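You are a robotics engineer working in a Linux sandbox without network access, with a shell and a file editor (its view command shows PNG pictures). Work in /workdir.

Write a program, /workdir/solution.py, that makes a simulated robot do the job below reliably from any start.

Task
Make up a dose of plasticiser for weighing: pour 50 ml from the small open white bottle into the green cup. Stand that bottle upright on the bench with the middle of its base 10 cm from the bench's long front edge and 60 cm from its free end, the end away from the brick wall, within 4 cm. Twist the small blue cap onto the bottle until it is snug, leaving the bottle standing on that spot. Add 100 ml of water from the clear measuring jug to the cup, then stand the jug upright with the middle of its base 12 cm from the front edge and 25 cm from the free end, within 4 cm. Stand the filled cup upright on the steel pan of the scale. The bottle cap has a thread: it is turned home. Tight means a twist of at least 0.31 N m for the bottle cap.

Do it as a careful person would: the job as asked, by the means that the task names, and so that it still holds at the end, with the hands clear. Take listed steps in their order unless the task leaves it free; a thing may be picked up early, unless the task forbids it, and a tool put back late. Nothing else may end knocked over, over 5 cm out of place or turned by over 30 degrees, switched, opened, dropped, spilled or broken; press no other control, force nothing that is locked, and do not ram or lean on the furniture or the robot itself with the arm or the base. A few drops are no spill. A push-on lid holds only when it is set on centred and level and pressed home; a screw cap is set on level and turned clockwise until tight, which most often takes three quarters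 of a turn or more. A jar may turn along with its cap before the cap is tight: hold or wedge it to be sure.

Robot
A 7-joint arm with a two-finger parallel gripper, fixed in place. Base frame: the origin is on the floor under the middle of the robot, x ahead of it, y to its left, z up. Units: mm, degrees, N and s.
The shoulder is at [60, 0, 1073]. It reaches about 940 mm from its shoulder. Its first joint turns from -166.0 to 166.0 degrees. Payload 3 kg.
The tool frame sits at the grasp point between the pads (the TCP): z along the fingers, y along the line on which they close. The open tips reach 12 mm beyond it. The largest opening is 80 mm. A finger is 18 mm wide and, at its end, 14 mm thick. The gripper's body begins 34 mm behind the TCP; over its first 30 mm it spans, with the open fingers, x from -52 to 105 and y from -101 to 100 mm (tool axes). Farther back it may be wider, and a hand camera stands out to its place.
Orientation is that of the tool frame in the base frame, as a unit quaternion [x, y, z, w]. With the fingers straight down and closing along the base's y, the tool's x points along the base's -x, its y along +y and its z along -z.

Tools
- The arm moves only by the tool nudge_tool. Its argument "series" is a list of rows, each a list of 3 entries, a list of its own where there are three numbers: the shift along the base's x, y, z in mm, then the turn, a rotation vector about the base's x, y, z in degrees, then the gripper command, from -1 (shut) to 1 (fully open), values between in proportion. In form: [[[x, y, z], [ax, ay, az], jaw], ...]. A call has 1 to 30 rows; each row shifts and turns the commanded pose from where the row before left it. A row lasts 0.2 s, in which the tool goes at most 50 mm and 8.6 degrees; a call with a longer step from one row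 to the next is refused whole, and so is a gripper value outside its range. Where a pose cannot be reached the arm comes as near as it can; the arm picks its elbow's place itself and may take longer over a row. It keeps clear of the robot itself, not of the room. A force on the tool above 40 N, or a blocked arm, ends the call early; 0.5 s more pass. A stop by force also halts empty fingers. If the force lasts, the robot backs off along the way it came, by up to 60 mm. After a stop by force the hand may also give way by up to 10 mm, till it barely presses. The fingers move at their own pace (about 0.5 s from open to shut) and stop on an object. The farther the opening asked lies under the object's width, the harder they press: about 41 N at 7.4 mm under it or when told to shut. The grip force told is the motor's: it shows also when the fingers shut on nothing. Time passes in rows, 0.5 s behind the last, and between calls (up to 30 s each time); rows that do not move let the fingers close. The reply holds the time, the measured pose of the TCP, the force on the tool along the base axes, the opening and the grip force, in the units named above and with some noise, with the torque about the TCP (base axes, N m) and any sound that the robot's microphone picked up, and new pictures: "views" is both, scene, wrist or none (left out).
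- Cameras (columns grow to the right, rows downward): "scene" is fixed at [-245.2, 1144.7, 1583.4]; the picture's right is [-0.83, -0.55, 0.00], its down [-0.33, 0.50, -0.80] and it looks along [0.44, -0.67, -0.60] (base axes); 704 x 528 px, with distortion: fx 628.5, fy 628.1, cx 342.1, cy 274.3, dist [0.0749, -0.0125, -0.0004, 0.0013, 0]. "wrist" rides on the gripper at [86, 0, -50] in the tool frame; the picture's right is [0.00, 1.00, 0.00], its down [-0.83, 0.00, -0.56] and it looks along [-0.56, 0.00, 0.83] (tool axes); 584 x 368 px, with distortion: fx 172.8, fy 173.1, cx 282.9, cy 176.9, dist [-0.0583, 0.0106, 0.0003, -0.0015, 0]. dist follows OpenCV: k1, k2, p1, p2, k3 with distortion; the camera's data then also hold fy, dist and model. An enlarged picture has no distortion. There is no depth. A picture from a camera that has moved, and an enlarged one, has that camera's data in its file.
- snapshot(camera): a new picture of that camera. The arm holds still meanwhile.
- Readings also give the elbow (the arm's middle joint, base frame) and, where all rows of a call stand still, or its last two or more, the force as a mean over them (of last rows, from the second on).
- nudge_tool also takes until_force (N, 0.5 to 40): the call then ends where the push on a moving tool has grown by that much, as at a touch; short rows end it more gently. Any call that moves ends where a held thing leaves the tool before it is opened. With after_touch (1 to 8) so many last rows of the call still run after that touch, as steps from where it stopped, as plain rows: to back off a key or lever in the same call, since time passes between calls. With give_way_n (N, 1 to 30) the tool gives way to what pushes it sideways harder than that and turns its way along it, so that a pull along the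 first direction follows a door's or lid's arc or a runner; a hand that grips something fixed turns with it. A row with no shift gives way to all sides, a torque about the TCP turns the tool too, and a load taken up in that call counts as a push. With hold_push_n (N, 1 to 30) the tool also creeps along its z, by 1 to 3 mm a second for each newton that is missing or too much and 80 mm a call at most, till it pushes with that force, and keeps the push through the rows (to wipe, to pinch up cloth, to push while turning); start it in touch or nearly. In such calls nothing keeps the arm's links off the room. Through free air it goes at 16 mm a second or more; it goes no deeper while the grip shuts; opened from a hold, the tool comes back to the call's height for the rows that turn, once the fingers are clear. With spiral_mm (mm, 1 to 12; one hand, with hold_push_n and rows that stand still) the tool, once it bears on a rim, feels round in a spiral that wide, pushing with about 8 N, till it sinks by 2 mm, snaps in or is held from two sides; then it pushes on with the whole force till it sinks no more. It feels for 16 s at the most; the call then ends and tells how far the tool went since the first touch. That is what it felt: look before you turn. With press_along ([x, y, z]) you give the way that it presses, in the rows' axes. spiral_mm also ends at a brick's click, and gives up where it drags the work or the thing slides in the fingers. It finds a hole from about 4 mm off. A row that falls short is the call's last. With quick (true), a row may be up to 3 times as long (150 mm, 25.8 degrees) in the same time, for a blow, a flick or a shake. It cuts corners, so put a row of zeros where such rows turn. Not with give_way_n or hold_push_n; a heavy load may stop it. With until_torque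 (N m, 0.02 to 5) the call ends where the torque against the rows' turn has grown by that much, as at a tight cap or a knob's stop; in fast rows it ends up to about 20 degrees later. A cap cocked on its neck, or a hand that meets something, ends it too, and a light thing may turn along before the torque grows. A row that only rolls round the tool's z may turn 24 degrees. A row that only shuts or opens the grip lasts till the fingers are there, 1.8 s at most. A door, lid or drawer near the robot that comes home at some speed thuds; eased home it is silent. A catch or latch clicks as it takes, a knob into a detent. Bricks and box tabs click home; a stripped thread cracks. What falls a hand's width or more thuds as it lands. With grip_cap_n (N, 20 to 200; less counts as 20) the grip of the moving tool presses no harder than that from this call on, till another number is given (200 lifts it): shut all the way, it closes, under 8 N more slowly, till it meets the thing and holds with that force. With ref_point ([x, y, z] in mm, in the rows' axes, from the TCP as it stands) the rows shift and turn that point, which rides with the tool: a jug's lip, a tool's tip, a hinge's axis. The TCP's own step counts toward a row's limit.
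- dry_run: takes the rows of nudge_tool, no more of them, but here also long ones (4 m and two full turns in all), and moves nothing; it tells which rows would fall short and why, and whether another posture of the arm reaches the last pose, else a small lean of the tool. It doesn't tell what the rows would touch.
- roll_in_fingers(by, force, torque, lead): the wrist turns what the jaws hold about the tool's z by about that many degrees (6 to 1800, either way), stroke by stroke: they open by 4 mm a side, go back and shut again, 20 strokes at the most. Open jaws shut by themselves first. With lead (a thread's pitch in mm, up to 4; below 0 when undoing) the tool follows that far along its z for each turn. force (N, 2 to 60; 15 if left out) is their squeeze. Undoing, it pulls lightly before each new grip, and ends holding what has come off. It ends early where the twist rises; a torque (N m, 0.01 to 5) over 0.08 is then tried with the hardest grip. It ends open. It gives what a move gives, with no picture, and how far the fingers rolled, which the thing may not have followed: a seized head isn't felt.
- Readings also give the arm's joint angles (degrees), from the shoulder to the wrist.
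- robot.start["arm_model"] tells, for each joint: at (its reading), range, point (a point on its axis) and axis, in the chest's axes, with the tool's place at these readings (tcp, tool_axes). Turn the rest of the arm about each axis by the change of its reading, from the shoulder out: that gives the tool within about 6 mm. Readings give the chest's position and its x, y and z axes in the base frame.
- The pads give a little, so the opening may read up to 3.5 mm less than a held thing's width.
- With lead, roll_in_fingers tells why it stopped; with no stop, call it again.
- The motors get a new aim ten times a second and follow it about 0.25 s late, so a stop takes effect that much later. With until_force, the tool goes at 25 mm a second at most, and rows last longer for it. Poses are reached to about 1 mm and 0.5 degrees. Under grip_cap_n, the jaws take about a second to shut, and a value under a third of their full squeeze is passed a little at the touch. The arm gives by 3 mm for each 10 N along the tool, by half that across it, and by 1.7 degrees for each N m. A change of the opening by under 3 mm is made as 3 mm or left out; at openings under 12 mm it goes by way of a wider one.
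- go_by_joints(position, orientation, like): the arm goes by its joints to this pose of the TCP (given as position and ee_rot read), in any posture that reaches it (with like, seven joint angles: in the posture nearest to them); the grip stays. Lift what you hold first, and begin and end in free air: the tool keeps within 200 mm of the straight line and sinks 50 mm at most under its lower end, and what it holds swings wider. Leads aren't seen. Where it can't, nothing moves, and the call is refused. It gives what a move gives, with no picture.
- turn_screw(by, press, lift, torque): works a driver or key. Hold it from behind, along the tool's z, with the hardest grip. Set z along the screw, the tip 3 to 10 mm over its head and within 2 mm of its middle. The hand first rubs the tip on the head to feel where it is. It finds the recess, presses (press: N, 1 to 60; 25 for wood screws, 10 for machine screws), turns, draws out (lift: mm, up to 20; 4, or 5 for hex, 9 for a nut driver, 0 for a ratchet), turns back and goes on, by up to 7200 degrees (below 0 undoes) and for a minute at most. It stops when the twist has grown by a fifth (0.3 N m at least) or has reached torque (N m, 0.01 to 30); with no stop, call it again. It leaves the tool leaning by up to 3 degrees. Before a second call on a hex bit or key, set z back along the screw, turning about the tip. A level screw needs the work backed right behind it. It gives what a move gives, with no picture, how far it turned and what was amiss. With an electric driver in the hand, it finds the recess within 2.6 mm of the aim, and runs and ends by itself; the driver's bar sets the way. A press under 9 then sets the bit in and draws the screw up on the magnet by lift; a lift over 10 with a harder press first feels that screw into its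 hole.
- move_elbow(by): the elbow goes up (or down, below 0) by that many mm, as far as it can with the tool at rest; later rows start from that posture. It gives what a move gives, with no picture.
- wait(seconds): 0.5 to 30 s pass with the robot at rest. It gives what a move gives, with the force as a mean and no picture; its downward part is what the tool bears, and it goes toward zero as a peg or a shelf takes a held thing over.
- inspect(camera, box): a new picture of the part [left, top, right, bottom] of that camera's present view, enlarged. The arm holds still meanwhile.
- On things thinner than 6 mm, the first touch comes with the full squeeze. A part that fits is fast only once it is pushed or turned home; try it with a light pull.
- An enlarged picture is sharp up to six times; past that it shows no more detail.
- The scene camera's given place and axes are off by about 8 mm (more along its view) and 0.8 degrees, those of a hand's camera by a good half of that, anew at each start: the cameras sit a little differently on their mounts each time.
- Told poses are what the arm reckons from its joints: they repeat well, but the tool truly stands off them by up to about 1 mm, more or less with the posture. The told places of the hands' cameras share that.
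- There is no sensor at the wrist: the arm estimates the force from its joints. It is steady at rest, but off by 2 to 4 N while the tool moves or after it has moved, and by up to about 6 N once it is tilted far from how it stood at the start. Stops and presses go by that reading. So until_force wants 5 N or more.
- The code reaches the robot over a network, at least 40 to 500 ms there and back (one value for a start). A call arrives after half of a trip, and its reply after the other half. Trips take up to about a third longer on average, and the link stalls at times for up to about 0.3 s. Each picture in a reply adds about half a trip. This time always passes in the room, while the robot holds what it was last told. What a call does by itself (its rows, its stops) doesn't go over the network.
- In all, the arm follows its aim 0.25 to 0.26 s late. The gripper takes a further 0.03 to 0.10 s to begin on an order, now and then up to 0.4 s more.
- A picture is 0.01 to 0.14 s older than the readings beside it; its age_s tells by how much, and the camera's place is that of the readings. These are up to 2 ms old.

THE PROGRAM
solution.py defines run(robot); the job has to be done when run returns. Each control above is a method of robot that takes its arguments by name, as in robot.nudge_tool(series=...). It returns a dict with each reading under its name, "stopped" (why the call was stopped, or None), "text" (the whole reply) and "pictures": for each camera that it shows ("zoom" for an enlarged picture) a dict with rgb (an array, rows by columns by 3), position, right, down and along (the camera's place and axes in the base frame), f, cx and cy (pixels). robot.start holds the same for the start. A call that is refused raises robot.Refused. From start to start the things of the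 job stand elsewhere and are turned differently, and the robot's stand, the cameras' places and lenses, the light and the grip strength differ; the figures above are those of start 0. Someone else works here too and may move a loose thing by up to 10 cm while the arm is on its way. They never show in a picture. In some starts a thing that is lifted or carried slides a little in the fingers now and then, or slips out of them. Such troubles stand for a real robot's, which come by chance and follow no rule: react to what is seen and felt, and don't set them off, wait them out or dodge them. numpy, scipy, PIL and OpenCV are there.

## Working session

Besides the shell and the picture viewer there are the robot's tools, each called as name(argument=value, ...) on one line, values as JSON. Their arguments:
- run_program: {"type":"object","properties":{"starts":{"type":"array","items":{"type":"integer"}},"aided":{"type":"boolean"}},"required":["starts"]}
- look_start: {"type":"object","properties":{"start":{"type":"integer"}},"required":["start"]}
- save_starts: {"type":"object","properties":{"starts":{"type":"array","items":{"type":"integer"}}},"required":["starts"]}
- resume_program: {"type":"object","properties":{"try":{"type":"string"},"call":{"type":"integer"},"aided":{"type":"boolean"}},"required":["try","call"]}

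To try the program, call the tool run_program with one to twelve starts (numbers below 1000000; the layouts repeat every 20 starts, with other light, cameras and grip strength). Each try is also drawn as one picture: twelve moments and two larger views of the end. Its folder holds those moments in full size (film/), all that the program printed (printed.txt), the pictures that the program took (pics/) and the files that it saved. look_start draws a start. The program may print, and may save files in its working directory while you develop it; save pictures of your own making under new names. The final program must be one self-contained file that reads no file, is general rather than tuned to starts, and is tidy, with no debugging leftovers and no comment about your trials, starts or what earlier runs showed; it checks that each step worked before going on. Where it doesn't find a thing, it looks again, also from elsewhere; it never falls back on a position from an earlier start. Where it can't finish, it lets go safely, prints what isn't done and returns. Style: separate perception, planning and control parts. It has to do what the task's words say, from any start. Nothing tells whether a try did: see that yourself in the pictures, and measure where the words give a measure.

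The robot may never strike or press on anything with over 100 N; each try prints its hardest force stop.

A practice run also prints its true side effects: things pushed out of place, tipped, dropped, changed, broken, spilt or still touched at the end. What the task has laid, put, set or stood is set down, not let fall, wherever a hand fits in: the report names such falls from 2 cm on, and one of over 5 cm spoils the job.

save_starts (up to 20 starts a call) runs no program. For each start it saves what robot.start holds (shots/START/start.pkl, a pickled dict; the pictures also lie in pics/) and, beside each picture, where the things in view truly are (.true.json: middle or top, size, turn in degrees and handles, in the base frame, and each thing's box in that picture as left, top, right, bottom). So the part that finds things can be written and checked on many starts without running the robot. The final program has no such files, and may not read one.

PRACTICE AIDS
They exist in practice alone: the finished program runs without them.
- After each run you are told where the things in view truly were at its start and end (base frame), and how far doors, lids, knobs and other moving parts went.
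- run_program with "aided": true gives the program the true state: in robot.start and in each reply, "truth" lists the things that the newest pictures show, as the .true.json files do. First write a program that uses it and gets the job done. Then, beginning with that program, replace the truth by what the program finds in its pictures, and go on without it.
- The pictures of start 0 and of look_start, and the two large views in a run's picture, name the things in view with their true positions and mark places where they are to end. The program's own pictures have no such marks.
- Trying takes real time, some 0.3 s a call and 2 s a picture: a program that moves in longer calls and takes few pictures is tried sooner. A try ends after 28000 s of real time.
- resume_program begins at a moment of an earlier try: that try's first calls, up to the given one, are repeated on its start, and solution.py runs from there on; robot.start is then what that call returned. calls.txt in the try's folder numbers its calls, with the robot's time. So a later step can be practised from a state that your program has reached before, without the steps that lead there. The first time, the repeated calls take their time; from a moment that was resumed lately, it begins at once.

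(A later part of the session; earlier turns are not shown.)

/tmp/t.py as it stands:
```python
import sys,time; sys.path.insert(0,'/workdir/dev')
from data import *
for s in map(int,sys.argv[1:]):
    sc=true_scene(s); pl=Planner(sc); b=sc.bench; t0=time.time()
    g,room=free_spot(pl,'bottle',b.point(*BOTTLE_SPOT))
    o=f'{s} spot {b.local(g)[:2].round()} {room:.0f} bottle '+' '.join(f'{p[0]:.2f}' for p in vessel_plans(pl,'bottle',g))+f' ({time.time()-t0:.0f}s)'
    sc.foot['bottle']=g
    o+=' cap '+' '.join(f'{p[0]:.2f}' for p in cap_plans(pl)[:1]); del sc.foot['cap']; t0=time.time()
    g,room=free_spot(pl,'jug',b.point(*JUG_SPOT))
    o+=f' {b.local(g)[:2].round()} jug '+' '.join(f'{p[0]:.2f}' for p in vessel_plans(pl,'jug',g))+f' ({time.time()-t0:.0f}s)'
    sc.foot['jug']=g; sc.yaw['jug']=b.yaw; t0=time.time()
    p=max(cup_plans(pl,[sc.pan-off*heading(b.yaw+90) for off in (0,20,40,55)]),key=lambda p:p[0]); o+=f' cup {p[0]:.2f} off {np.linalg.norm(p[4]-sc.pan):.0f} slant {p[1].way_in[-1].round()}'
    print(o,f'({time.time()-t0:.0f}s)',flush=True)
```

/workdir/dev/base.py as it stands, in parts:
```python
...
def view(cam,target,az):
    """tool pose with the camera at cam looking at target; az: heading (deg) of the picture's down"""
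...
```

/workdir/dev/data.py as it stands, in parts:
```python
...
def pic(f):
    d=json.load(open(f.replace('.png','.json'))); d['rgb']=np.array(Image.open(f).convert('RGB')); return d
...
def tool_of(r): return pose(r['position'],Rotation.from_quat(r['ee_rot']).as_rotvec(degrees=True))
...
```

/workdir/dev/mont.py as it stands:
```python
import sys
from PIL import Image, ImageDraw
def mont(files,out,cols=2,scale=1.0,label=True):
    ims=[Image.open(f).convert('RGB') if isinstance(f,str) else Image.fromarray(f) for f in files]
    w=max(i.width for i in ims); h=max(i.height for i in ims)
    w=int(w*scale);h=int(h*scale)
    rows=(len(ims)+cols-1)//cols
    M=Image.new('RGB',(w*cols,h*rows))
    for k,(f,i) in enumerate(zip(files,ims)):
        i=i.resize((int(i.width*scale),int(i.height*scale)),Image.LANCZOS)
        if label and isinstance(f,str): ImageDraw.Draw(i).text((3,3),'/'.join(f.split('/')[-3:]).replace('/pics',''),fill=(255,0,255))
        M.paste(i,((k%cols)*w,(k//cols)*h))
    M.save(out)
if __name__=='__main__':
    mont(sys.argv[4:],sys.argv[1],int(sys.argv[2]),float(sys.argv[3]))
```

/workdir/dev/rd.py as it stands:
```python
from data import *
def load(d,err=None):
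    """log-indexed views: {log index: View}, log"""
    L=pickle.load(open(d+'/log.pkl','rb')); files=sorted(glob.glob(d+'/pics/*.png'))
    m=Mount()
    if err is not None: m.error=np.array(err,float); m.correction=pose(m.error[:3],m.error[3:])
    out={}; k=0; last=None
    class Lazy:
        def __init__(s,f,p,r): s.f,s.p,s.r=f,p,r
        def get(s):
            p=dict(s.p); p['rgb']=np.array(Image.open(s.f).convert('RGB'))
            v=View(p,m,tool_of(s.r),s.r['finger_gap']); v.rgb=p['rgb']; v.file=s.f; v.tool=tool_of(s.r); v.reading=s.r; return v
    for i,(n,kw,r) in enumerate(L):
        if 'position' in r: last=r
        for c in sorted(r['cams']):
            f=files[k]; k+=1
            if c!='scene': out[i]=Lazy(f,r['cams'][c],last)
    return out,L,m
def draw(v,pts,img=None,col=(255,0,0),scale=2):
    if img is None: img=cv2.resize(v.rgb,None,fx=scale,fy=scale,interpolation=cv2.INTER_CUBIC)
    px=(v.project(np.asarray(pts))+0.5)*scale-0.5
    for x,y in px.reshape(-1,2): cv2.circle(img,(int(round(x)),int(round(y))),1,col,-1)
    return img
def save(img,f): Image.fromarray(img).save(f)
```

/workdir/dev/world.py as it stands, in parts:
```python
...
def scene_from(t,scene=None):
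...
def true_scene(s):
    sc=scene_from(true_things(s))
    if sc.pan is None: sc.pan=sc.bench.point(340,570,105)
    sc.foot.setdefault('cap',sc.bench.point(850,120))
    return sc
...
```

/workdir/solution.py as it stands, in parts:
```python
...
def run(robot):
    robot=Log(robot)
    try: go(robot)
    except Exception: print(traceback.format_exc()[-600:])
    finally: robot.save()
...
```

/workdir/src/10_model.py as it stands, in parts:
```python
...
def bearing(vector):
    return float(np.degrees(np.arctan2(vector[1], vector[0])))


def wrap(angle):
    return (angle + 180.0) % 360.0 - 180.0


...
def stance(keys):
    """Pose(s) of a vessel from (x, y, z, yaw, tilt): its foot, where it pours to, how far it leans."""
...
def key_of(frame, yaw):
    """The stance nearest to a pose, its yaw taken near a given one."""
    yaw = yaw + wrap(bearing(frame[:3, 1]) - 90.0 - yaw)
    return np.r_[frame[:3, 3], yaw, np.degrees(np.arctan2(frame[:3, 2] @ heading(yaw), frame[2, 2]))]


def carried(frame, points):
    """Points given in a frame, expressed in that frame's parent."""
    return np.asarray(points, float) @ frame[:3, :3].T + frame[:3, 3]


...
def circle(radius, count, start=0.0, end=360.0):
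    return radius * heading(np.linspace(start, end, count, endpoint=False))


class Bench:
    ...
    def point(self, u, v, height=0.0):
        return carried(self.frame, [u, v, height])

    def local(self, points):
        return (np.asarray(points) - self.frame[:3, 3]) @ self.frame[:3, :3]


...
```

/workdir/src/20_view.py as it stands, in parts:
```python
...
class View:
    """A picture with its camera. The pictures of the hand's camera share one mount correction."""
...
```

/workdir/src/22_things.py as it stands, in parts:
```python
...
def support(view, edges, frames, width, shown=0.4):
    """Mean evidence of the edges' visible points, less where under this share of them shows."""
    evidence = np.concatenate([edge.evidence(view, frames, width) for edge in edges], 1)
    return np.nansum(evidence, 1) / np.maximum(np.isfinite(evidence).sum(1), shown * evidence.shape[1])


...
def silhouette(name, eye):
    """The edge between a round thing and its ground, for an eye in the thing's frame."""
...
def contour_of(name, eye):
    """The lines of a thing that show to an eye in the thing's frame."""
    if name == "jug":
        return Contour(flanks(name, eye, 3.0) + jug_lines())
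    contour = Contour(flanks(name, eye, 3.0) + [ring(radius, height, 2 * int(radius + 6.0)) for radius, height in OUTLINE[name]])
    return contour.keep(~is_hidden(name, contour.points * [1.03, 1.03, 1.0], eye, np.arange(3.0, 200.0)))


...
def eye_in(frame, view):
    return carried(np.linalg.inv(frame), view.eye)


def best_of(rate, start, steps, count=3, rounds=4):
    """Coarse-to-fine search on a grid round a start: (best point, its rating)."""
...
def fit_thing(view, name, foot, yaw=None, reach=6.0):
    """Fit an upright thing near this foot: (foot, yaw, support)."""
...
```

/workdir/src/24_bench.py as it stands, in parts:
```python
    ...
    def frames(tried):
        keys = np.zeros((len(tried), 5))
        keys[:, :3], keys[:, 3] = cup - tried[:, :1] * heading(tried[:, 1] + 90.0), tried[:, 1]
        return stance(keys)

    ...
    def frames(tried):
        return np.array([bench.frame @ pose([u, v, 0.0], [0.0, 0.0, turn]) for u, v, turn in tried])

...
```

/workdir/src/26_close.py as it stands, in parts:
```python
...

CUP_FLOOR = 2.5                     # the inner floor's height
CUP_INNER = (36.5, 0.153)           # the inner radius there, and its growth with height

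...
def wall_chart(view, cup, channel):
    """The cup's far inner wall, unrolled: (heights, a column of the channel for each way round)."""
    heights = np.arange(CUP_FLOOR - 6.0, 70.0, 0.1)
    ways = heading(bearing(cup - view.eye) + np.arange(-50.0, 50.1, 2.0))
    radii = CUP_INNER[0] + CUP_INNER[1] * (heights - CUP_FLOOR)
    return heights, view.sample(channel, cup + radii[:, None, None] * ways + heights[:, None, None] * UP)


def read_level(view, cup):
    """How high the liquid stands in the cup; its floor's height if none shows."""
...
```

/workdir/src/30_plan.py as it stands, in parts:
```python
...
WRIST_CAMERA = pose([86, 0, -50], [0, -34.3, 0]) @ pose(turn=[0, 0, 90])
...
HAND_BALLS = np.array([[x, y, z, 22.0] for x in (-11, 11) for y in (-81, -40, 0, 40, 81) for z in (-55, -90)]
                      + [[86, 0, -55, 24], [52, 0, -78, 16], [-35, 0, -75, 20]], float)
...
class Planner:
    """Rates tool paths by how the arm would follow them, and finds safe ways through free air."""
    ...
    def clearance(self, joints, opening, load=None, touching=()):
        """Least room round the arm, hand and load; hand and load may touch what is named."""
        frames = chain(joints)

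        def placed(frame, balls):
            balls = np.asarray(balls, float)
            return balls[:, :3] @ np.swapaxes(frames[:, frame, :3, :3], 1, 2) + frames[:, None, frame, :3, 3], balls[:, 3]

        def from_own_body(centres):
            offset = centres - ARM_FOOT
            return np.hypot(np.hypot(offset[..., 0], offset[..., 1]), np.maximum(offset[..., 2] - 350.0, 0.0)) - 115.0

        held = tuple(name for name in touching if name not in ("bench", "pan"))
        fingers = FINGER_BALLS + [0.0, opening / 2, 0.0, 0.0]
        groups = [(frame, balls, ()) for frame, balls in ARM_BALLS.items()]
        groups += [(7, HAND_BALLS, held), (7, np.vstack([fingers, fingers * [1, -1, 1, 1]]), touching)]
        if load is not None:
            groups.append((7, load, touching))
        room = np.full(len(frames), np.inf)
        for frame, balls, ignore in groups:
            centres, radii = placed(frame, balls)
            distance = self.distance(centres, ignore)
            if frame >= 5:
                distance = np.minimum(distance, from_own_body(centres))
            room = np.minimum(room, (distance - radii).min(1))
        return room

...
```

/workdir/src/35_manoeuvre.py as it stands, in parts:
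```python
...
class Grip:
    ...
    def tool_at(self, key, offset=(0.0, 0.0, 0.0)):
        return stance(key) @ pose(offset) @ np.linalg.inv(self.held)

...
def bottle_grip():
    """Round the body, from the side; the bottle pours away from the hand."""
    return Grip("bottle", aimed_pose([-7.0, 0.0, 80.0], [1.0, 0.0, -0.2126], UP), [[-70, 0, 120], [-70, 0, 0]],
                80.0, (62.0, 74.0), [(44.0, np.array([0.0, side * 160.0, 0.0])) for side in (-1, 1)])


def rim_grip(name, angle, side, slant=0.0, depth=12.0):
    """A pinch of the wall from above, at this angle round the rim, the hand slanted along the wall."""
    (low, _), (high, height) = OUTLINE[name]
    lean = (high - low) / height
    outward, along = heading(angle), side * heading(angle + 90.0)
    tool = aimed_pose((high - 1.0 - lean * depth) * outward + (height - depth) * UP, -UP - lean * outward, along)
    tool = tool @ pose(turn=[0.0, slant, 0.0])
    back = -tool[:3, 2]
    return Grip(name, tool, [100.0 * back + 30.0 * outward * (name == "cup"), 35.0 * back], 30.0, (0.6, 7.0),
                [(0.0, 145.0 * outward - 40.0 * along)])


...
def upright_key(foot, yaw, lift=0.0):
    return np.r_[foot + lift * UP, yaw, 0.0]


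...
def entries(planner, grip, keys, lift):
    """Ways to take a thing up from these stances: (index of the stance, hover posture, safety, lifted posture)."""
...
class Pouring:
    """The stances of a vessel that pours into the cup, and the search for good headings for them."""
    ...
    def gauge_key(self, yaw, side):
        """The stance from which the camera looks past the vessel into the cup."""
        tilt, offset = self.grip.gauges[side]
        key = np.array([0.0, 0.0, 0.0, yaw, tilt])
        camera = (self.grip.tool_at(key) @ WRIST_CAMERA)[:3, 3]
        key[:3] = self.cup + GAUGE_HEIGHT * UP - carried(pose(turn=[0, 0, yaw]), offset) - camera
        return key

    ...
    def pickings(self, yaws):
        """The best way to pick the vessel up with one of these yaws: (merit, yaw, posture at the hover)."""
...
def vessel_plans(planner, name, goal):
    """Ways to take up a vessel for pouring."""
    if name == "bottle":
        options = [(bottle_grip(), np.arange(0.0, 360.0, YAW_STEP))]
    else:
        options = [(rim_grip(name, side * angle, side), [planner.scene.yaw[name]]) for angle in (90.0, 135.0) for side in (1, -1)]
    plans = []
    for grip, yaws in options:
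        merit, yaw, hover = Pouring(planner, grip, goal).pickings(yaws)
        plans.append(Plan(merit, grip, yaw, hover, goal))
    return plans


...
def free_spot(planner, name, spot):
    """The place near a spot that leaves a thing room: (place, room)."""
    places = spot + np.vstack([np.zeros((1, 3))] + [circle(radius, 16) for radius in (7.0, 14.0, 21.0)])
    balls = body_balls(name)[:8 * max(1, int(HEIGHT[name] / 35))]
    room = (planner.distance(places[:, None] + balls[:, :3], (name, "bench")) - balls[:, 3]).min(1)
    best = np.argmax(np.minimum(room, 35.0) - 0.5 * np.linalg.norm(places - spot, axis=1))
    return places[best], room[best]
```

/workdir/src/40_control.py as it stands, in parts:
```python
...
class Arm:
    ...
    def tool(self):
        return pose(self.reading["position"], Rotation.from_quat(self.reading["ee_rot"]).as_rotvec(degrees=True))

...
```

View /tmp/m.png

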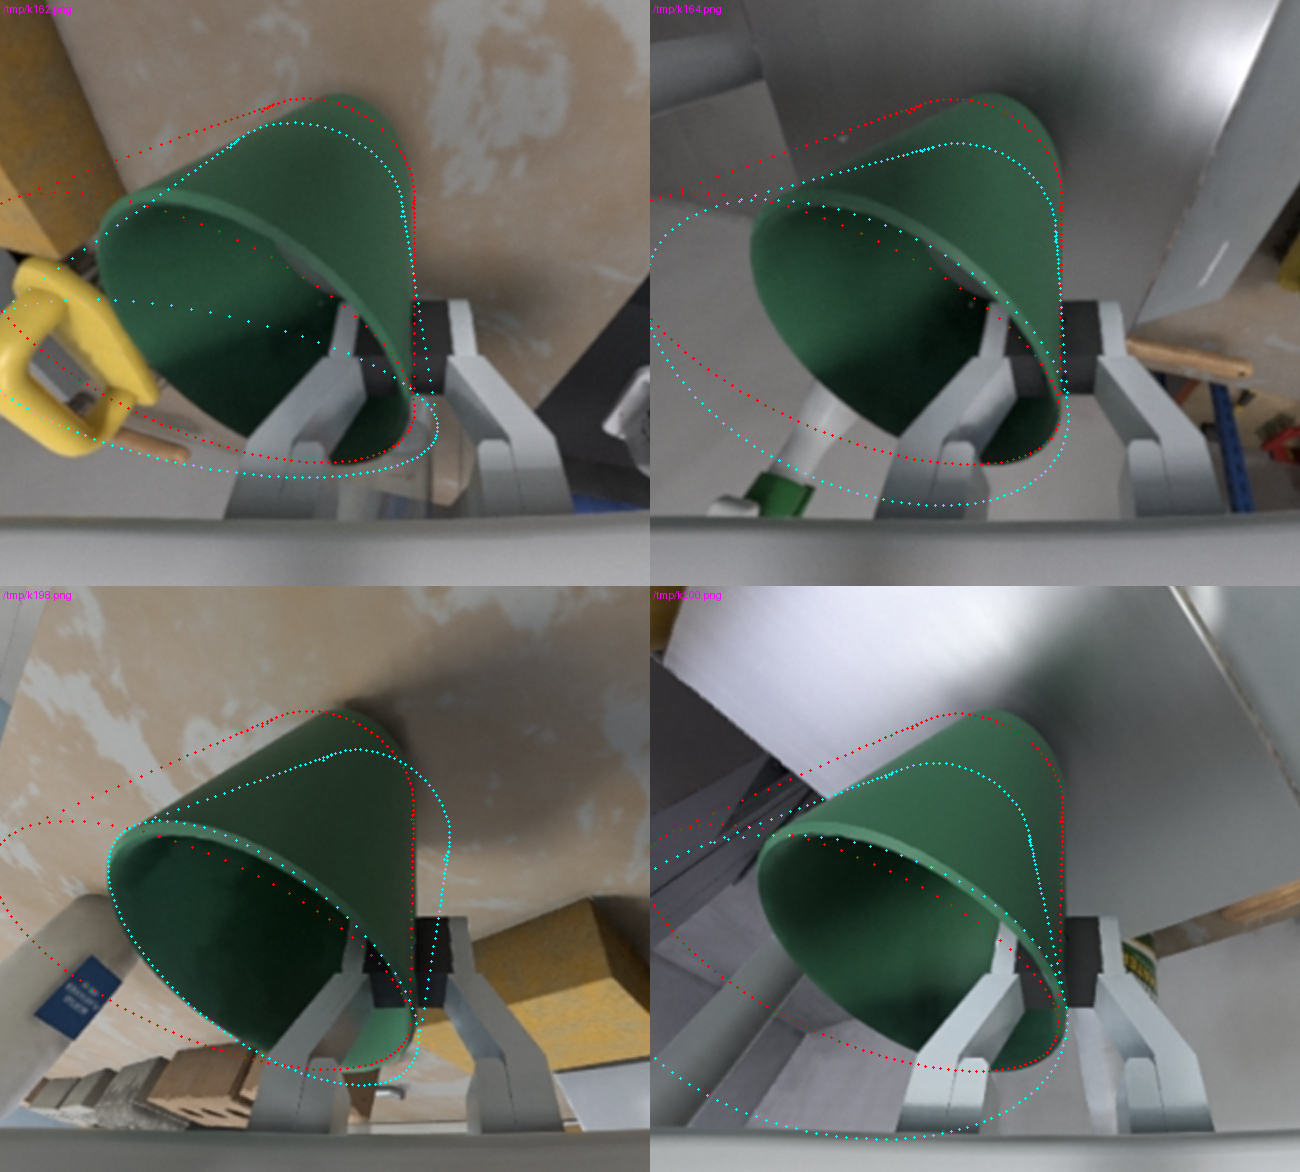

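```bash
cd /workdir; cat > /tmp/h.py <<'E'
import sys; sys.path.insert(0,'/workdir/dev')
from rd import *
import subprocess
fs=[]
def fit_rim(view,foot):
    key=np.r_[fit_thing(view,'cup',foot,reach=10)[0],0,0]
    e=[silhouette('cup',view.eye-key[:3])]
    toward=(view.eye-key[:3]-85*UP); toward/=toward[2]
    def rate(t): return support(view,e,stance(key+np.c_[t[:,:2]+t[:,2:]*toward[:2],t[:,2],0*t[:,:2]]),0.8,0.5)
    b,r=best_of(rate,[0,0,0],[0.4,0.4,1.5],3,3)
    return key[:3]+np.r_[b[:2]+b[2]*toward[:2],b[2]],r,key[:3]
def prof(view,cup,ch):
    h,c=wall_chart(view,cup,ch); span=8
    d=np.nanmean(c[2*span:]-c[:-2*span],1); hh=h[span:-span]; k=(hh>0)&(hh<9)
    return hh[k][np.nanargmax(d[k])],np.nanmax(d[k]),hh[k][np.nanargmin(d[k])],np.nanmin(d[k])
for d,err in (('015_start21',[2.49,4.76,5.72,-0.69,0.45,0.26]),('016_start21',None),('016_start26',None)):
    d='/workdir/runs/'+d
    V,L,m=load(d,err if err else np.load(d+'/mount.npy')); T=scene_from({t['name']:t for t in L[0][2]['truth']})
    for i in V:
        if L[i][0]!='inspect' or V[i].r['gripper_force']<10: continue
        v=V[i].get()
        if abs(v.eye[2]-850-330)>5 or v.lens[0,0]<400: continue
        c,r,c0=fit_rim(v,T.foot['cup'])
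        if r<0.3: continue
        print(d[-11:],i,(c-T.foot['cup']).round(1),round(r,2),'level',round(read_level(v,c),2),round(read_level(v,c0),2),'crease',np.round(prof(v,c,'light'),2),np.round(prof(v,c0,'light'),2)[::2])
        fs.append(v.file)
subprocess.run(['python3','/workdir/dev/mont.py','/tmp/m.png','4','0.7']+[fs[i] for i in (0,3,6,8,9,13,15,16,17,22,26,-1)])
E
python3 /tmp/h.py
```

```text
016_start21 56 [ 1.3 -0.1  0. ] 0.81 level 2.5 2.5 crease [ 6.7   0.06  3.6  -0.12] [6.7 3.5]
016_start21 67 [ 1.1 -0.2  0. ] 0.8 level 2.5 2.5 crease [ 7.    0.06  3.5  -0.12] [7.  3.5]
016_start21 78 [1.1 0.1 0. ] 0.81 level 2.5 2.5 crease [ 6.5   0.06  3.4  -0.12] [6.5 3.4]
016_start21 89 [ 1.2 -0.2 -0.2] 0.8 level 2.5 2.5 crease [ 6.6   0.06  3.4  -0.11] [6.6 3.4]
016_start21 100 [ 1.3 -0.1  0. ] 0.81 level 9.2 9.1 crease [ 7.    0.06  8.9  -0.22] [7.  8.9]
016_start21 111 [ 1.1 -0.1  0.2] 0.81 level 18.4 18.4 crease [ 8.9   0.01  6.3  -0.03] [8.9 6.2]
016_start21 122 [ 1.1 -0.3  0.2] 0.8 level 22.55 22.6 crease [ 8.9  -0.    7.4  -0.03] [8.9 7.4]
016_start21 133 [ 1.3 -0.4  0. ] 0.8 level 27.7 27.6 crease [ 0.4  -0.01  8.4  -0.03] [0.3 8.3]
016_start26 46 [ 0.8 -0.7  0.4] 0.81 level 2.5 2.5 crease [ 6.7   0.07  3.6  -0.11] [6.6 3.5]
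016_start26 57 [ 0.9 -0.6  0.2] 0.81 level 2.5 2.5 crease [ 6.7   0.07  3.5  -0.1 ] [6.7 3.5]
016_start26 68 [ 0.8 -0.5  0.6] 0.81 level 2.5 2.5 crease [ 6.9   0.07  3.5  -0.11] [6.8 3.4]
016_start26 79 [ 0.4 -0.1  0.4] 0.81 level 2.5 2.5 crease [ 6.9   0.07  3.7  -0.1 ] [6.8 3.6]
016_start26 90 [-1.   0.6  0.6] 0.8 level 2.5 2.5 crease [ 6.8   0.07  3.7  -0.11] [6.7 3.6]
016_start26 101 [-2.2  1.5  0.8] 0.8 level 2.5 2.5 crease [ 6.8   0.07  3.7  -0.1 ] [6.8 3.6]
016_start26 112 [-3.8  3.1  0.6] 0.79 level 2.5 2.5 crease [ 6.9   0.07  3.5  -0.09] [6.8 3.4]
016_start26 123 [-4.5  3.7  0.4] 0.79 level 2.5 2.5 crease [ 6.9   0.07  3.6  -0.09] [6.9 3.5]
016_start26 134 [-6.5  4.7  0.6] 0.79 level 2.5 2.5 crease [ 6.9   0.07  3.5  -0.09] [6.9 3.4]
016_start26 145 [-7.1  5.5  0.6] 0.79 level 2.5 2.5 crease [ 7.    0.07  3.6  -0.09] [7.  3.6]
016_start26 156 [-8.5  6.7  0.4] 0.79 level 2.5 2.5 crease [ 6.8   0.07  3.4  -0.1 ] [6.8 3.5]
016_start26 167 [-9.6  8.1  0.2] 0.8 level 2.5 2.5 crease [ 6.8   0.07  3.4  -0.09] [6.9 3.5]Traceback (most recent call last):
  File "/tmp/h.py", line 27, in <module>
    subprocess.run(['python3','/workdir/dev/mont.py','/tmp/m.png','4','0.7']+[fs[i] for i in (0,3,6,8,9,13,15,16,17,22,26,-1)])
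                                                                              ~~^^^
IndexError: list index out of range
```

View /tmp/m.png

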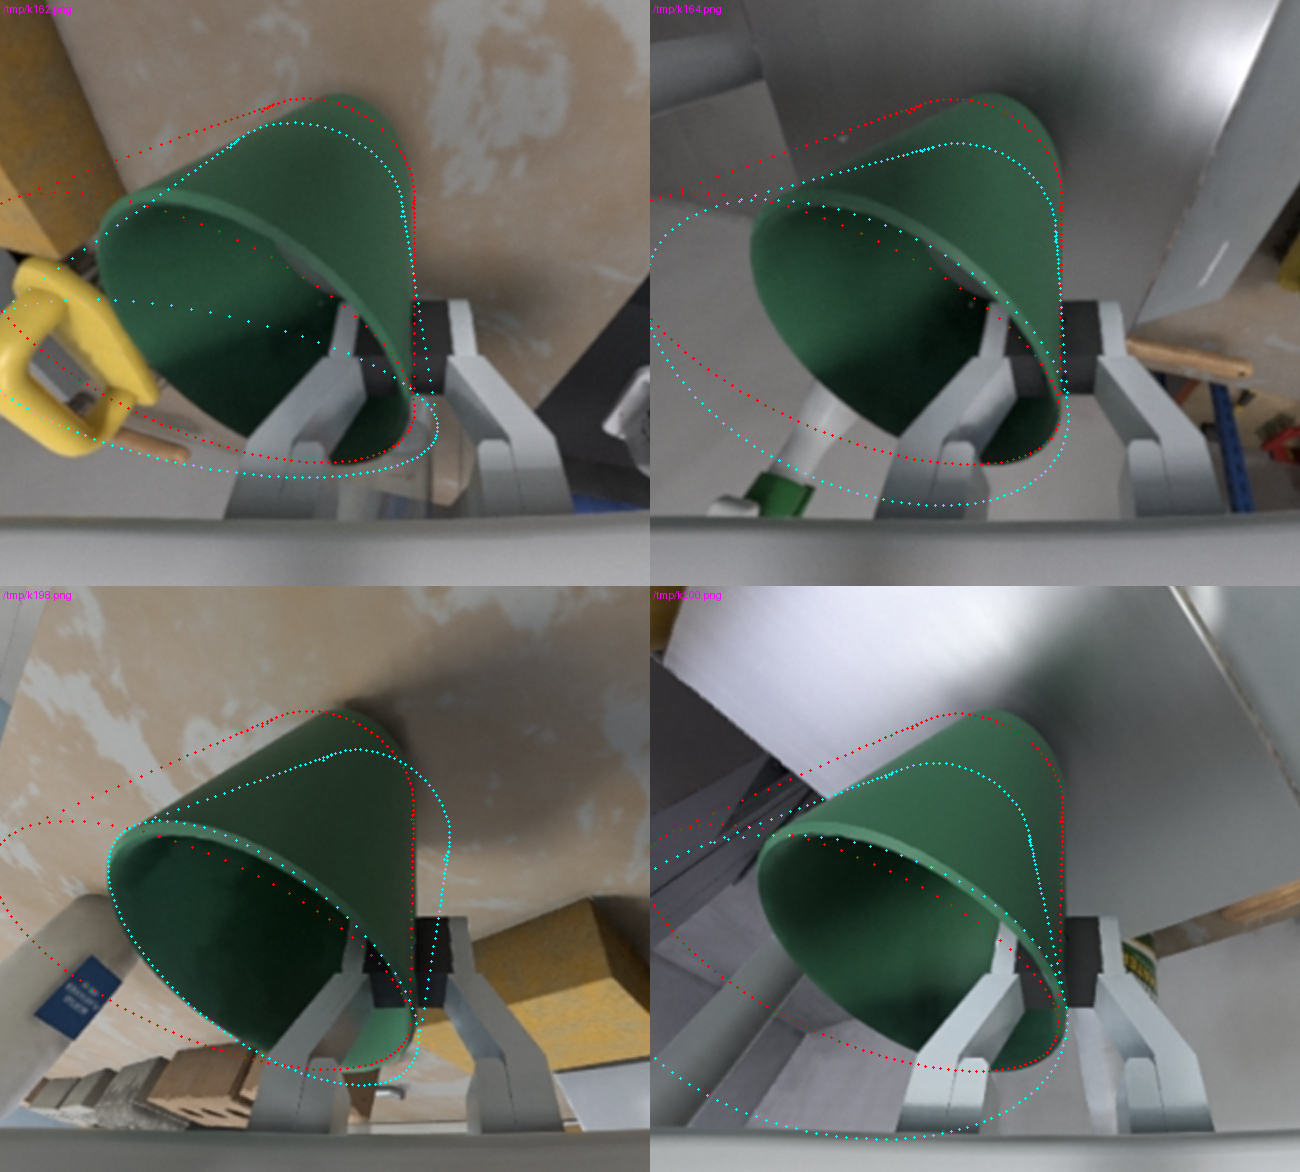

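```bash
cd /workdir; python3 - <<'E'
def sub(f,a,b):
    s=open(f).read(); assert s.count(a)==1,(f,a,s.count(a)); open(f,'w').write(s.replace(a,b))
f='src/26_close.py'
sub(f,'CUP_FLOOR = 2.5 ','CUP_FLOOR = 4.5 ')
sub(f,'(36.5, 0.153)','(36.8, 0.153)')
f='src/30_plan.py'
sub(f,'''        held = tuple(name for name in touching if name not in ("bench", "pan"))
''','''        taken = tuple(name for name in touching if name != "bench" and load is None)
''')
sub(f,'(7, HAND_BALLS, held)','(7, HAND_BALLS, taken)')
sub(f,'''        def placed(frame, balls):
            balls = np.asarray(balls, float)
            return balls[:, :3] @ np.swapaxes(frames[:, frame, :3, :3], 1, 2) + frames[:, None, frame, :3, 3], balls[:, 3]

''','')
sub(f,'''            centres, radii = placed(frame, balls)
''','''            balls = np.asarray(balls, float)
            centres = placed(balls[:, :3], frames[:, frame])
''')
sub(f,'(distance - radii).min(1)','(distance - balls[:, 3]).min(1)')
sub(f,'hand and load may touch what is named','fingers and load may touch what is named')
f='src/35_manoeuvre.py'
sub(f,'side * 160.0','side * 190.0')
sub(f,'''        options = [(rim_grip(name, side * angle, side), [planner.scene.yaw[name]]) for angle in (90.0, 135.0) for side in (1, -1)]
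''','''        options = [(rim_grip(name, angle, side, depth=22.0), [planner.scene.yaw[name]])
                   for angle in (153.0, -153.0) for side in (1, -1)]
''')
sub(f,'depth=12.0','depth=18.0')
E
cat > /tmp/i.py <<'E'
import sys; sys.path.insert(0,'/workdir/dev')
from rd import *
sc=true_scene(1); pl=Planner(sc); p=pic('/workdir/shots/1/pics/000_wrist.png'); ims=[]
for g in [rim_grip('jug',153.,1,depth=22),rim_grip('jug',153.,-1,depth=22),bottle_grip()]:
    P=Pouring(pl,g,None); k=P.gauge_key(0.,0); tool=g.tool_at(k); cam=tool@WRIST_CAMERA
    p.update(position=cam[:3,3],right=cam[:3,0],along=cam[:3,2]); v=View(p,None,tool,4 if g.name=='jug' else 69)
    v.rgb=np.where(v.hidden[...,None],90,200).astype(np.uint8).repeat(3,2)
    img=draw(v,carried(stance(k),contour_of(g.name,eye_in(stance(k),v)).points),scale=1)
    if g.name=='jug':
        H=[[-x,y,z] for x in (89,102.5) for y in (-10,10) for z in np.arange(27,138,2.)]+[[-x,y,z] for x in np.arange(55,102,2.) for y in (-10,10) for z in (27,138)]
        img=draw(v,carried(stance(k),H),img,(0,0,255),1)
    img=draw(v,np.vstack([sc.foot['cup']+circle(r,60)+h*UP for r,h in OUTLINE['cup']]),img,(0,150,0),1); ims.append(img); print(k-np.r_[sc.foot['cup'],0,0])
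save(np.hstack(ims),'/tmp/m.png')
E
python3 /tmp/i.py; (python3 /tmp/t.py 0 1 2 3 4 5 6 7 8 9 > /tmp/t1.txt &  python3 /tmp/t.py 10 11 12 13 14 15 16 17 18 19 > /tmp/t2.txt; wait); cat /tmp/t1.txt /tmp/t2.txt
```

```text
[204.36 -52.5  157.12   0.     0.  ]
[ 162.6  -134.47  157.12    0.      0.  ]
[-93.88 190.   178.05   0.    44.  ]
0 spot [600. 100.] 40 bottle 0.95 (1s) cap 1.00 [250. 120.] jug 0.87 0.18 0.95 0.96 (2s) cup 0.78 off 40 slant [ 5. -0. 35.] (1s)
1 spot [600. 100.] 72 bottle 0.95 (1s) cap 1.00 [250. 120.] jug 0.96 0.95 0.73 0.95 (2s) cup 0.87 off 20 slant [ 5. -0. 35.] (1s)
2 spot [600. 100.] 83 bottle 0.95 (1s) cap 1.00 [250. 120.] jug 0.90 0.90 0.95 0.95 (2s) cup 0.88 off 20 slant [ 5. -0. 35.] (1s)
3 spot [600. 100.] 43 bottle 0.95 (1s) cap 1.00 [250. 120.] jug 0.94 0.66 -inf 0.95 (2s) cup 0.71 off 55 slant [ 5. -0. 35.] (6s)
4 spot [600. 100.] 37 bottle 0.96 (1s) cap 1.00 [250. 120.] jug 0.77 0.56 0.68 0.59 (2s) cup 0.98 off 0 slant [ 5. -0. 35.] (0s)
5 spot [600. 100.] 36 bottle 0.95 (1s) cap 1.00 [250. 120.] jug 0.95 0.34 0.95 0.96 (2s) cup 0.85 off 20 slant [ 5. -0. 35.] (1s)
6 spot [600. 100.] 40 bottle 0.96 (1s) cap 1.00 [250. 120.] jug 0.50 0.36 0.80 0.88 (2s) cup 0.97 off 0 slant [ 5. -0. 35.] (0s)
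7 spot [600. 100.] 40 bottle 0.95 (1s) cap 1.00 [250. 120.] jug 0.94 0.49 -inf 0.95 (2s) cup 0.75 off 40 slant [ 5. -0. 35.] (1s)
8 spot [600. 100.] 40 bottle 0.95 (1s) cap 1.00 [250. 120.] jug 0.94 0.40 -inf 0.94 (2s) cup 0.78 off 40 slant [ 5. -0. 35.] (1s)
9 spot [600. 100.] 43 bottle 0.96 (1s) cap 1.00 [250. 120.] jug 0.82 0.67 0.40 0.95 (2s) cup 0.96 off 0 slant [ 5. -0. 35.] (0s)
10 spot [600. 100.] 36 bottle 0.96 (1s) cap 1.00 [250. 120.] jug 0.93 0.74 0.55 -0.10 (2s) cup 0.97 off 0 slant [ 5. -0. 35.] (0s)
11 spot [610.  90.] 37 bottle 0.95 (1s) cap 1.00 [250. 120.] jug 0.20 -0.01 -0.21 -0.31 (2s) cup 0.98 off 0 slant [ 5. -0. 35.] (0s)
12 spot [600. 100.] 48 bottle 0.95 (1s) cap 1.00 [250. 120.] jug 0.95 0.48 0.80 0.80 (2s) cup 0.87 off 20 slant [ 5. -0. 35.] (1s)
13 spot [600. 100.] 40 bottle 0.95 (1s) cap 1.00 [250. 120.] jug 0.95 0.48 0.95 0.96 (2s) cup 0.78 off 40 slant [ 5. -0. 35.] (1s)
14 spot [600. 100.] 44 bottle 0.96 (1s) cap 1.00 [250. 120.] jug 0.95 0.39 0.95 0.96 (2s) cup 0.77 off 40 slant [ 5. -0. 35.] (1s)
15 spot [600. 100.] 49 bottle 0.92 (1s) cap 1.00 [250. 120.] jug 0.92 0.92 0.82 0.48 (2s) cup 0.85 off 20 slant [ 5. -0. 35.] (0s)
16 spot [600. 100.] 48 bottle 0.95 (1s) cap 1.00 [250. 120.] jug 0.87 0.73 0.95 0.96 (2s) cup 0.87 off 20 slant [ 5. -0. 35.] (1s)
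17 spot [600. 100.] 40 bottle 0.95 (1s) cap 1.00 [250. 120.] jug 0.63 0.22 0.87 0.87 (2s) cup 0.78 off 40 slant [ 5. -0. 35.] (1s)
18 spot [600. 100.] 40 bottle 0.95 (1s) cap 1.00 [250. 120.] jug 0.91 0.41 0.92 0.92 (2s) cup 0.96 off 0 slant [ 5. -0. 35.] (0s)
19 spot [600. 100.] 42 bottle 0.96 (1s) cap 1.00 [250. 120.] jug 0.86 0.69 0.77 0.89 (2s) cup 0.97 off 0 slant [ 5. -0. 35.] (0s)
```

View /tmp/m.png

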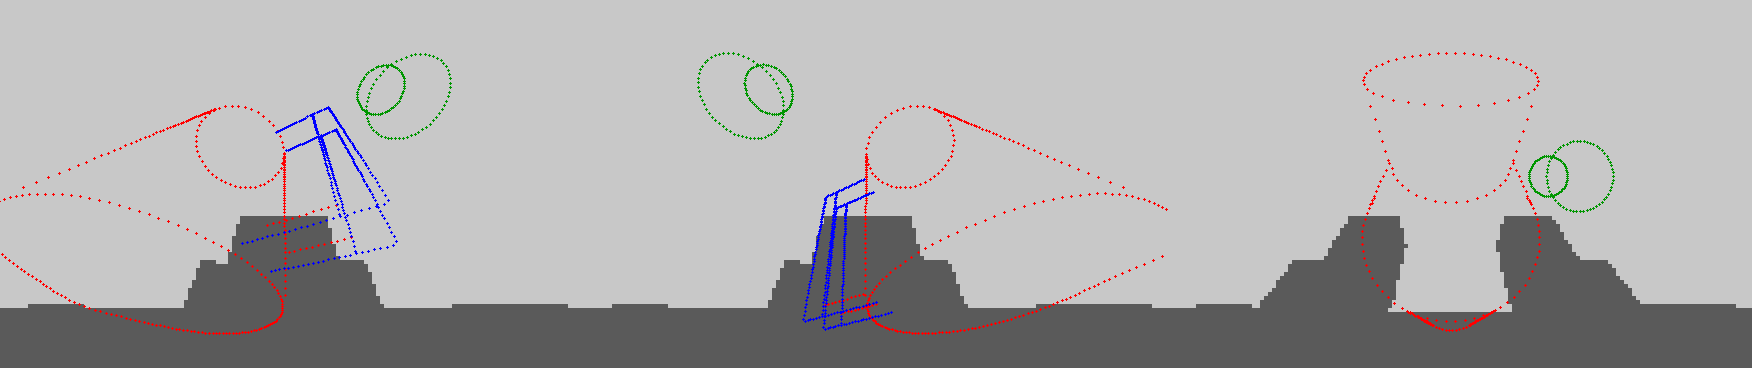

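```bash
cd /workdir; cat > /tmp/j.py <<'E'
import sys,time; sys.path.insert(0,'/workdir/dev')
from data import *
s=int(sys.argv[1])
sc=true_scene(s); pl=Planner(sc); b=sc.bench
print('bench yaw',b.yaw,'robot',b.local(ARM_FOOT),{k:b.local(v)[:2] for k,v in sc.foot.items()},wrap(sc.yaw['jug']-b.yaw),'pole',b.local(np.r_[STAND_POLE,0]))
g,room=free_spot(pl,'bottle',b.point(*BOTTLE_SPOT)); sc.foot['bottle']=g; del sc.foot['cap']
g,room=free_spot(pl,'jug',b.point(*JUG_SPOT))
for a in (153,-153,135,-135,115,-115):
  for side in (1,-1):
    for slant in (0,15,-15):
      grip=rim_grip('jug',a,side,slant,depth=22.)
      idx,hover,safety,j=entries(pl,grip,[upright_key(sc.foot['jug'],sc.yaw['jug'])],CARRY_HEIGHT)
      print(a,side,slant,'entry',safety.round(2),'total',round(Pouring(pl,grip,g).pickings([sc.yaw['jug']])[0],2))
E
python3 /tmp/j.py 11
```

```text
bench yaw -45.0 robot [ 292.6  -167.69 -110.  ] {'bottle': array([750.8 , 110.91]), 'cup': array([500.48, 139.19]), 'jug': array([318.78, 117.65]), 'cap': array([850., 120.])} 42.0 pole [  16.82 -203.05 -850.  ]
153 1 0 entry [-0.01  0.08  0.2 ] total 0.2
153 1 15 entry [ 0.49 -0.78  0.49  0.62] total 0.49
153 1 -15 entry [] total -inf
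153 -1 0 entry [-0.01  0.2 ] total -0.01
153 -1 15 entry [] total -inf
153 -1 -15 entry [0.49 0.49 0.62] total 0.56
-153 1 0 entry [-0.63 -0.31 -0.21] total -0.21
-153 1 15 entry [-0.21 -0.77  0.05] total 0.05
-153 1 -15 entry [-1.39] total -2.02
-153 -1 0 entry [-0.63 -0.31] total -0.31
-153 -1 15 entry [-1.39] total -2.02
-153 -1 -15 entry [-0.19  0.05] total -0.19
135 1 0 entry [0.17 0.25 0.18 0.37] total 0.09
135 1 15 entry [ 0.68 -0.96  0.67  0.76] total -0.0
135 1 -15 entry [-1.27 -0.04] total -0.04
135 -1 0 entry [0.17 0.25 0.18 0.37] total 0.18
135 -1 15 entry [-1.27 -0.04] total -0.4
135 -1 -15 entry [ 0.68 -0.96  0.67  0.76] total 0.76
-135 1 0 entry [-0.75 -0.33 -0.24] total -0.24
-135 1 15 entry [-0.67 -0.51 -0.15] total -0.15
-135 1 -15 entry [-0.34 -2.61 -0.28] total -0.28
-135 -1 0 entry [-0.75 -0.33 -0.33] total -0.33
-135 -1 15 entry [-0.34 -2.61 -0.28] total -0.34
-135 -1 -15 entry [-0.67 -0.51] total -0.51
115 1 0 entry [0.36 0.16 0.37 0.54] total 0.12
115 1 15 entry [ 0.83 -1.2   0.81  0.87] total 0.58
115 1 -15 entry [-0.08 -0.03  0.21] total 0.21
115 -1 0 entry [0.36 0.16 0.37 0.54] total 0.36
115 -1 15 entry [-0.08 -0.03  0.21] total -0.15
115 -1 -15 entry [ 0.83 -1.2   0.81  0.87] total 0.87
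-115 1 0 entry [-0.5 -1.  -0.2] total -0.2
-115 1 15 entry [-0.32] total -0.32
-115 1 -15 entry [-0.08 -4.08 -0.04 -0.13] total -0.08
-115 -1 0 entry [-0.5 -1.  -0.2] total -0.2
-115 -1 15 entry [-0.08 -4.08 -0.04 -0.13] total -0.08
-115 -1 -15 entry [-0.32] total -0.32
```

```bash
cd /workdir; cat > /tmp/k.py <<'E'
import sys; sys.path.insert(0,'/workdir/dev')
from rd import *
for d,held in (('015_start21',bottle_grip().held),('016_start21',None),('016_start26',None)):
    d='/workdir/runs/'+d; L=pickle.load(open(d+'/log.pkl','rb'))
    if held is None: held=np.load(d+'/held.npy')
    o=[]
    for i,(n,k,r) in enumerate(L):
        if n=='wait' and (L[i-1][0]!='wait' or L[i+1][0]!='wait'): o.append(round(key_of(tool_of(r)@held,bearing((tool_of(r)@held)[:3,2]))[4],2))
    print(d,o)
# geometric slopes
for name,prof,lip in (('bottle',np.array([[33.5,3],[33.5,113],[14,144],[13.8,165]]),13.8),('jug',np.array([[47.5,4],[57.5,145]]),68)):
    x,y,z=np.meshgrid(np.arange(-60,60,1.)+.5,np.arange(-60,60,1.)+.5,np.arange(0,165,1.)+.5); ins=np.hypot(x,y)<np.interp(z,prof[:,1],prof[:,0],left=0,right=0); x,z=x[ins],z[ins]
    th=np.arange(30,101,5); V=[((z*np.cos(t)-x*np.sin(t))<(prof[-1,1]*np.cos(t)-lip*np.sin(t))).sum()/1000 for t in np.radians(th)]
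    print(name,dict(zip(th.tolist(),np.round(V).astype(int).tolist()))); print((-np.diff(V)/5).round(1))
E
python3 /tmp/k.py; cat runs/015_start21/printed.txt runs/016_start21/printed.txt | cut -c1-150
```

```text
/workdir/runs/015_start21 [np.float64(70.34), np.float64(70.34), np.float64(74.32), np.float64(74.32), np.float64(77.06), np.float64(77.06), np.float64(80.22), np.float64(80.22), np.float64(82.42), np.float64(82.42), np.float64(84.21), np.float64(84.21), np.float64(85.26), np.float64(85.26)]
/workdir/runs/016_start21 [np.float64(49.79), np.float64(49.79), np.float64(57.82), np.float64(57.76), np.float64(62.04), np.float64(62.04), np.float64(64.66), np.float64(64.66), np.float64(67.93), np.float64(67.95), np.float64(69.63), np.float64(69.72), np.float64(71.71), np.float64(71.69)]
/workdir/runs/016_start26 [np.float64(49.49), np.float64(49.49), np.float64(57.6), np.float64(57.6), np.float64(61.82), np.float64(61.82), np.float64(64.72), np.float64(64.72), np.float64(67.9), np.float64(67.9), np.float64(69.79), np.float64(69.79), np.float64(71.91), np.float64(71.91), np.float64(73.79), np.float64(73.79), np.float64(75.68), np.float64(75.68), np.float64(77.97), np.float64(77.97), np.float64(79.84), np.float64(79.84)]
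bottle {30: 452, 35: 451, 40: 450, 45: 448, 50: 443, 55: 434, 60: 421, 65: 401, 70: 371, 75: 319, 80: 249, 85: 175, 90: 103, 95: 45, 100: 11}
[ 0.2  0.2  0.3  1.   1.8  2.7  4.   6.1 10.3 14.  14.8 14.4 11.7  6.6]
jug {30: 842, 35: 767, 40: 685, 45: 592, 50: 486, 55: 369, 60: 260, 65: 166, 70: 89, 75: 32, 80: 2, 85: 0, 90: 0, 95: 0, 100: 0}
[15.  16.5 18.5 21.2 23.5 21.8 18.8 15.5 11.3  6.   0.4 -0.  -0.  -0. ]
t 38.0 mount [ 2.49  4.76  5.72 -0.69  0.45  0.26] bench [ 5.76 -6.57] 0.5256799610511962 {'cup': array([-8.97, -4.59]), 'bottle': array([ 7.28, -3.93
   held bottle 0.47 [ 1.   1.3 -2.3] [0. 2. 0.]
   held bottle 0.3 [ 0.6 -0.9 -7.7] [  0.  -14.5   0. ]
  gauge True [306.58 421.67 850.  ] 0.38 2.5 0.0 t 68.6 call 56
bottle 70 [-4.25, -4.26, -4.26, -4.24, -4.26, -4.26, -4.25]
   held bottle 0.3 [ -2.   -0.9 -12. ] [ 0. -9.  0.]
  gauge True [306.79 422.   850.  ] 0.41 2.5 0.0 t 92.0 call 70
bottle 74 [-4.11, -4.11, -4.11, -4.11, -4.11, -4.11, -4.12]
   held bottle 0.26 [-0.8 -1.1  0.1] [0.  0.8 0. ]
  gauge True [306.55 421.86 850.  ] 0.41 2.5 0.0 t 115.6 call 84
bottle 77 [-4.14, -4.15, -4.15, -4.15, -4.14, -4.14, -4.15]
   held bottle 0.31 [-0.2  0.9 -4.6] [ 0. -0.  0.]
  gauge True [306.55 421.82 850.  ] 0.41 2.5 0.0 t 139.5 call 98
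bottle 80 [-4.99, -4.98, -4.98, -4.97, -4.97, -4.97, -4.98]
   held bottle 0.24 [-15.1   0.3  -2.2] [  0.  -10.4   0. ]
  gauge True [306.92 421.83 850.  ] 0.4 2.5 0.0 t 163.7 call 112
bottle 82 [-2.68, -2.67, -2.65, -2.64, -2.65, -2.63, -2.62]
   held bottle 0.25 [-14.2   0.8  -2. ] [ 0.  -8.8  0. ]
  gauge True [306.71 421.91 850.  ] 0.4 7.15 19.8 t 188.0 call 126
bottle 84 [-3.96, -3.91, -3.88, -3.87, -3.87, -3.85, -3.83]
   held bottle 0.24 [-13.2   0.7  -2.4] [ 0.  -6.9  0. ]
  gauge True [306.49 421.8  850.  ] 0.4 11.0 36.9 t 212.5 call 140
bottle 85 [-5.09, -5.04, -5.0, -5.0, -4.99, -4.97, -4.96]
   held bottle 0.24 [-12.4   0.7   1.5] [ 0.  -3.3  0. ]
  gauge True [306.83 421.85 850.  ] 0.39 14.2 51.4 t 236.8 call 154
   held bottle 0.3 [-8.2 -0.2  0.8] [0. 2. 0.]
placed [602.5  100.72   0.  ]
Traceback (most recent call last):
  File "solution.py", line 8, in run
    try: go(robot)
         ~~^^^^^^^
  File "solution.py", line 17, in go
    plan=h.pick(name,lambda:vessel_plans(pl,name,goal)); h.watch_hold()
  File "/workdir/src/50_job.py", line 35, in pick
    raise Trouble(f"the {name} could not be taken up")
lib.Trouble: the jug could not be taken up

grip [  0.   -58.17 133.  ] 4.6 33.0
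  gauge 0.73 2.5 0.0 call 57
jug 50 [ 0.    0.02 -0.01 -0.01  0.  ]
  gauge 0.72 2.5 0.0 call 68
jug 58 [ 0.    0.01  0.   -0.01  0.  ]
  gauge 0.73 2.5 0.0 call 79
jug 62 [0.   0.02 0.02 0.   0.  ]
  gauge 0.72 2.5 0.0 call 90
jug 65 [0.   0.05 0.09 0.11 0.11]
  gauge 0.72 9.7 31.1 call 101
jug 68 [0.   0.11 0.17 0.22 0.23]
  gauge 0.72 19.0 73.9 call 112
jug 70 [0.   0.06 0.08 0.11 0.12]
  gauge 0.72 23.2 94.4 call 123
jug 72 [0.   0.05 0.08 0.12 0.16]
  gauge 0.72 28.2 119.6 call 134
placed [246.34 126.58   0.  ]
t 270.7
```

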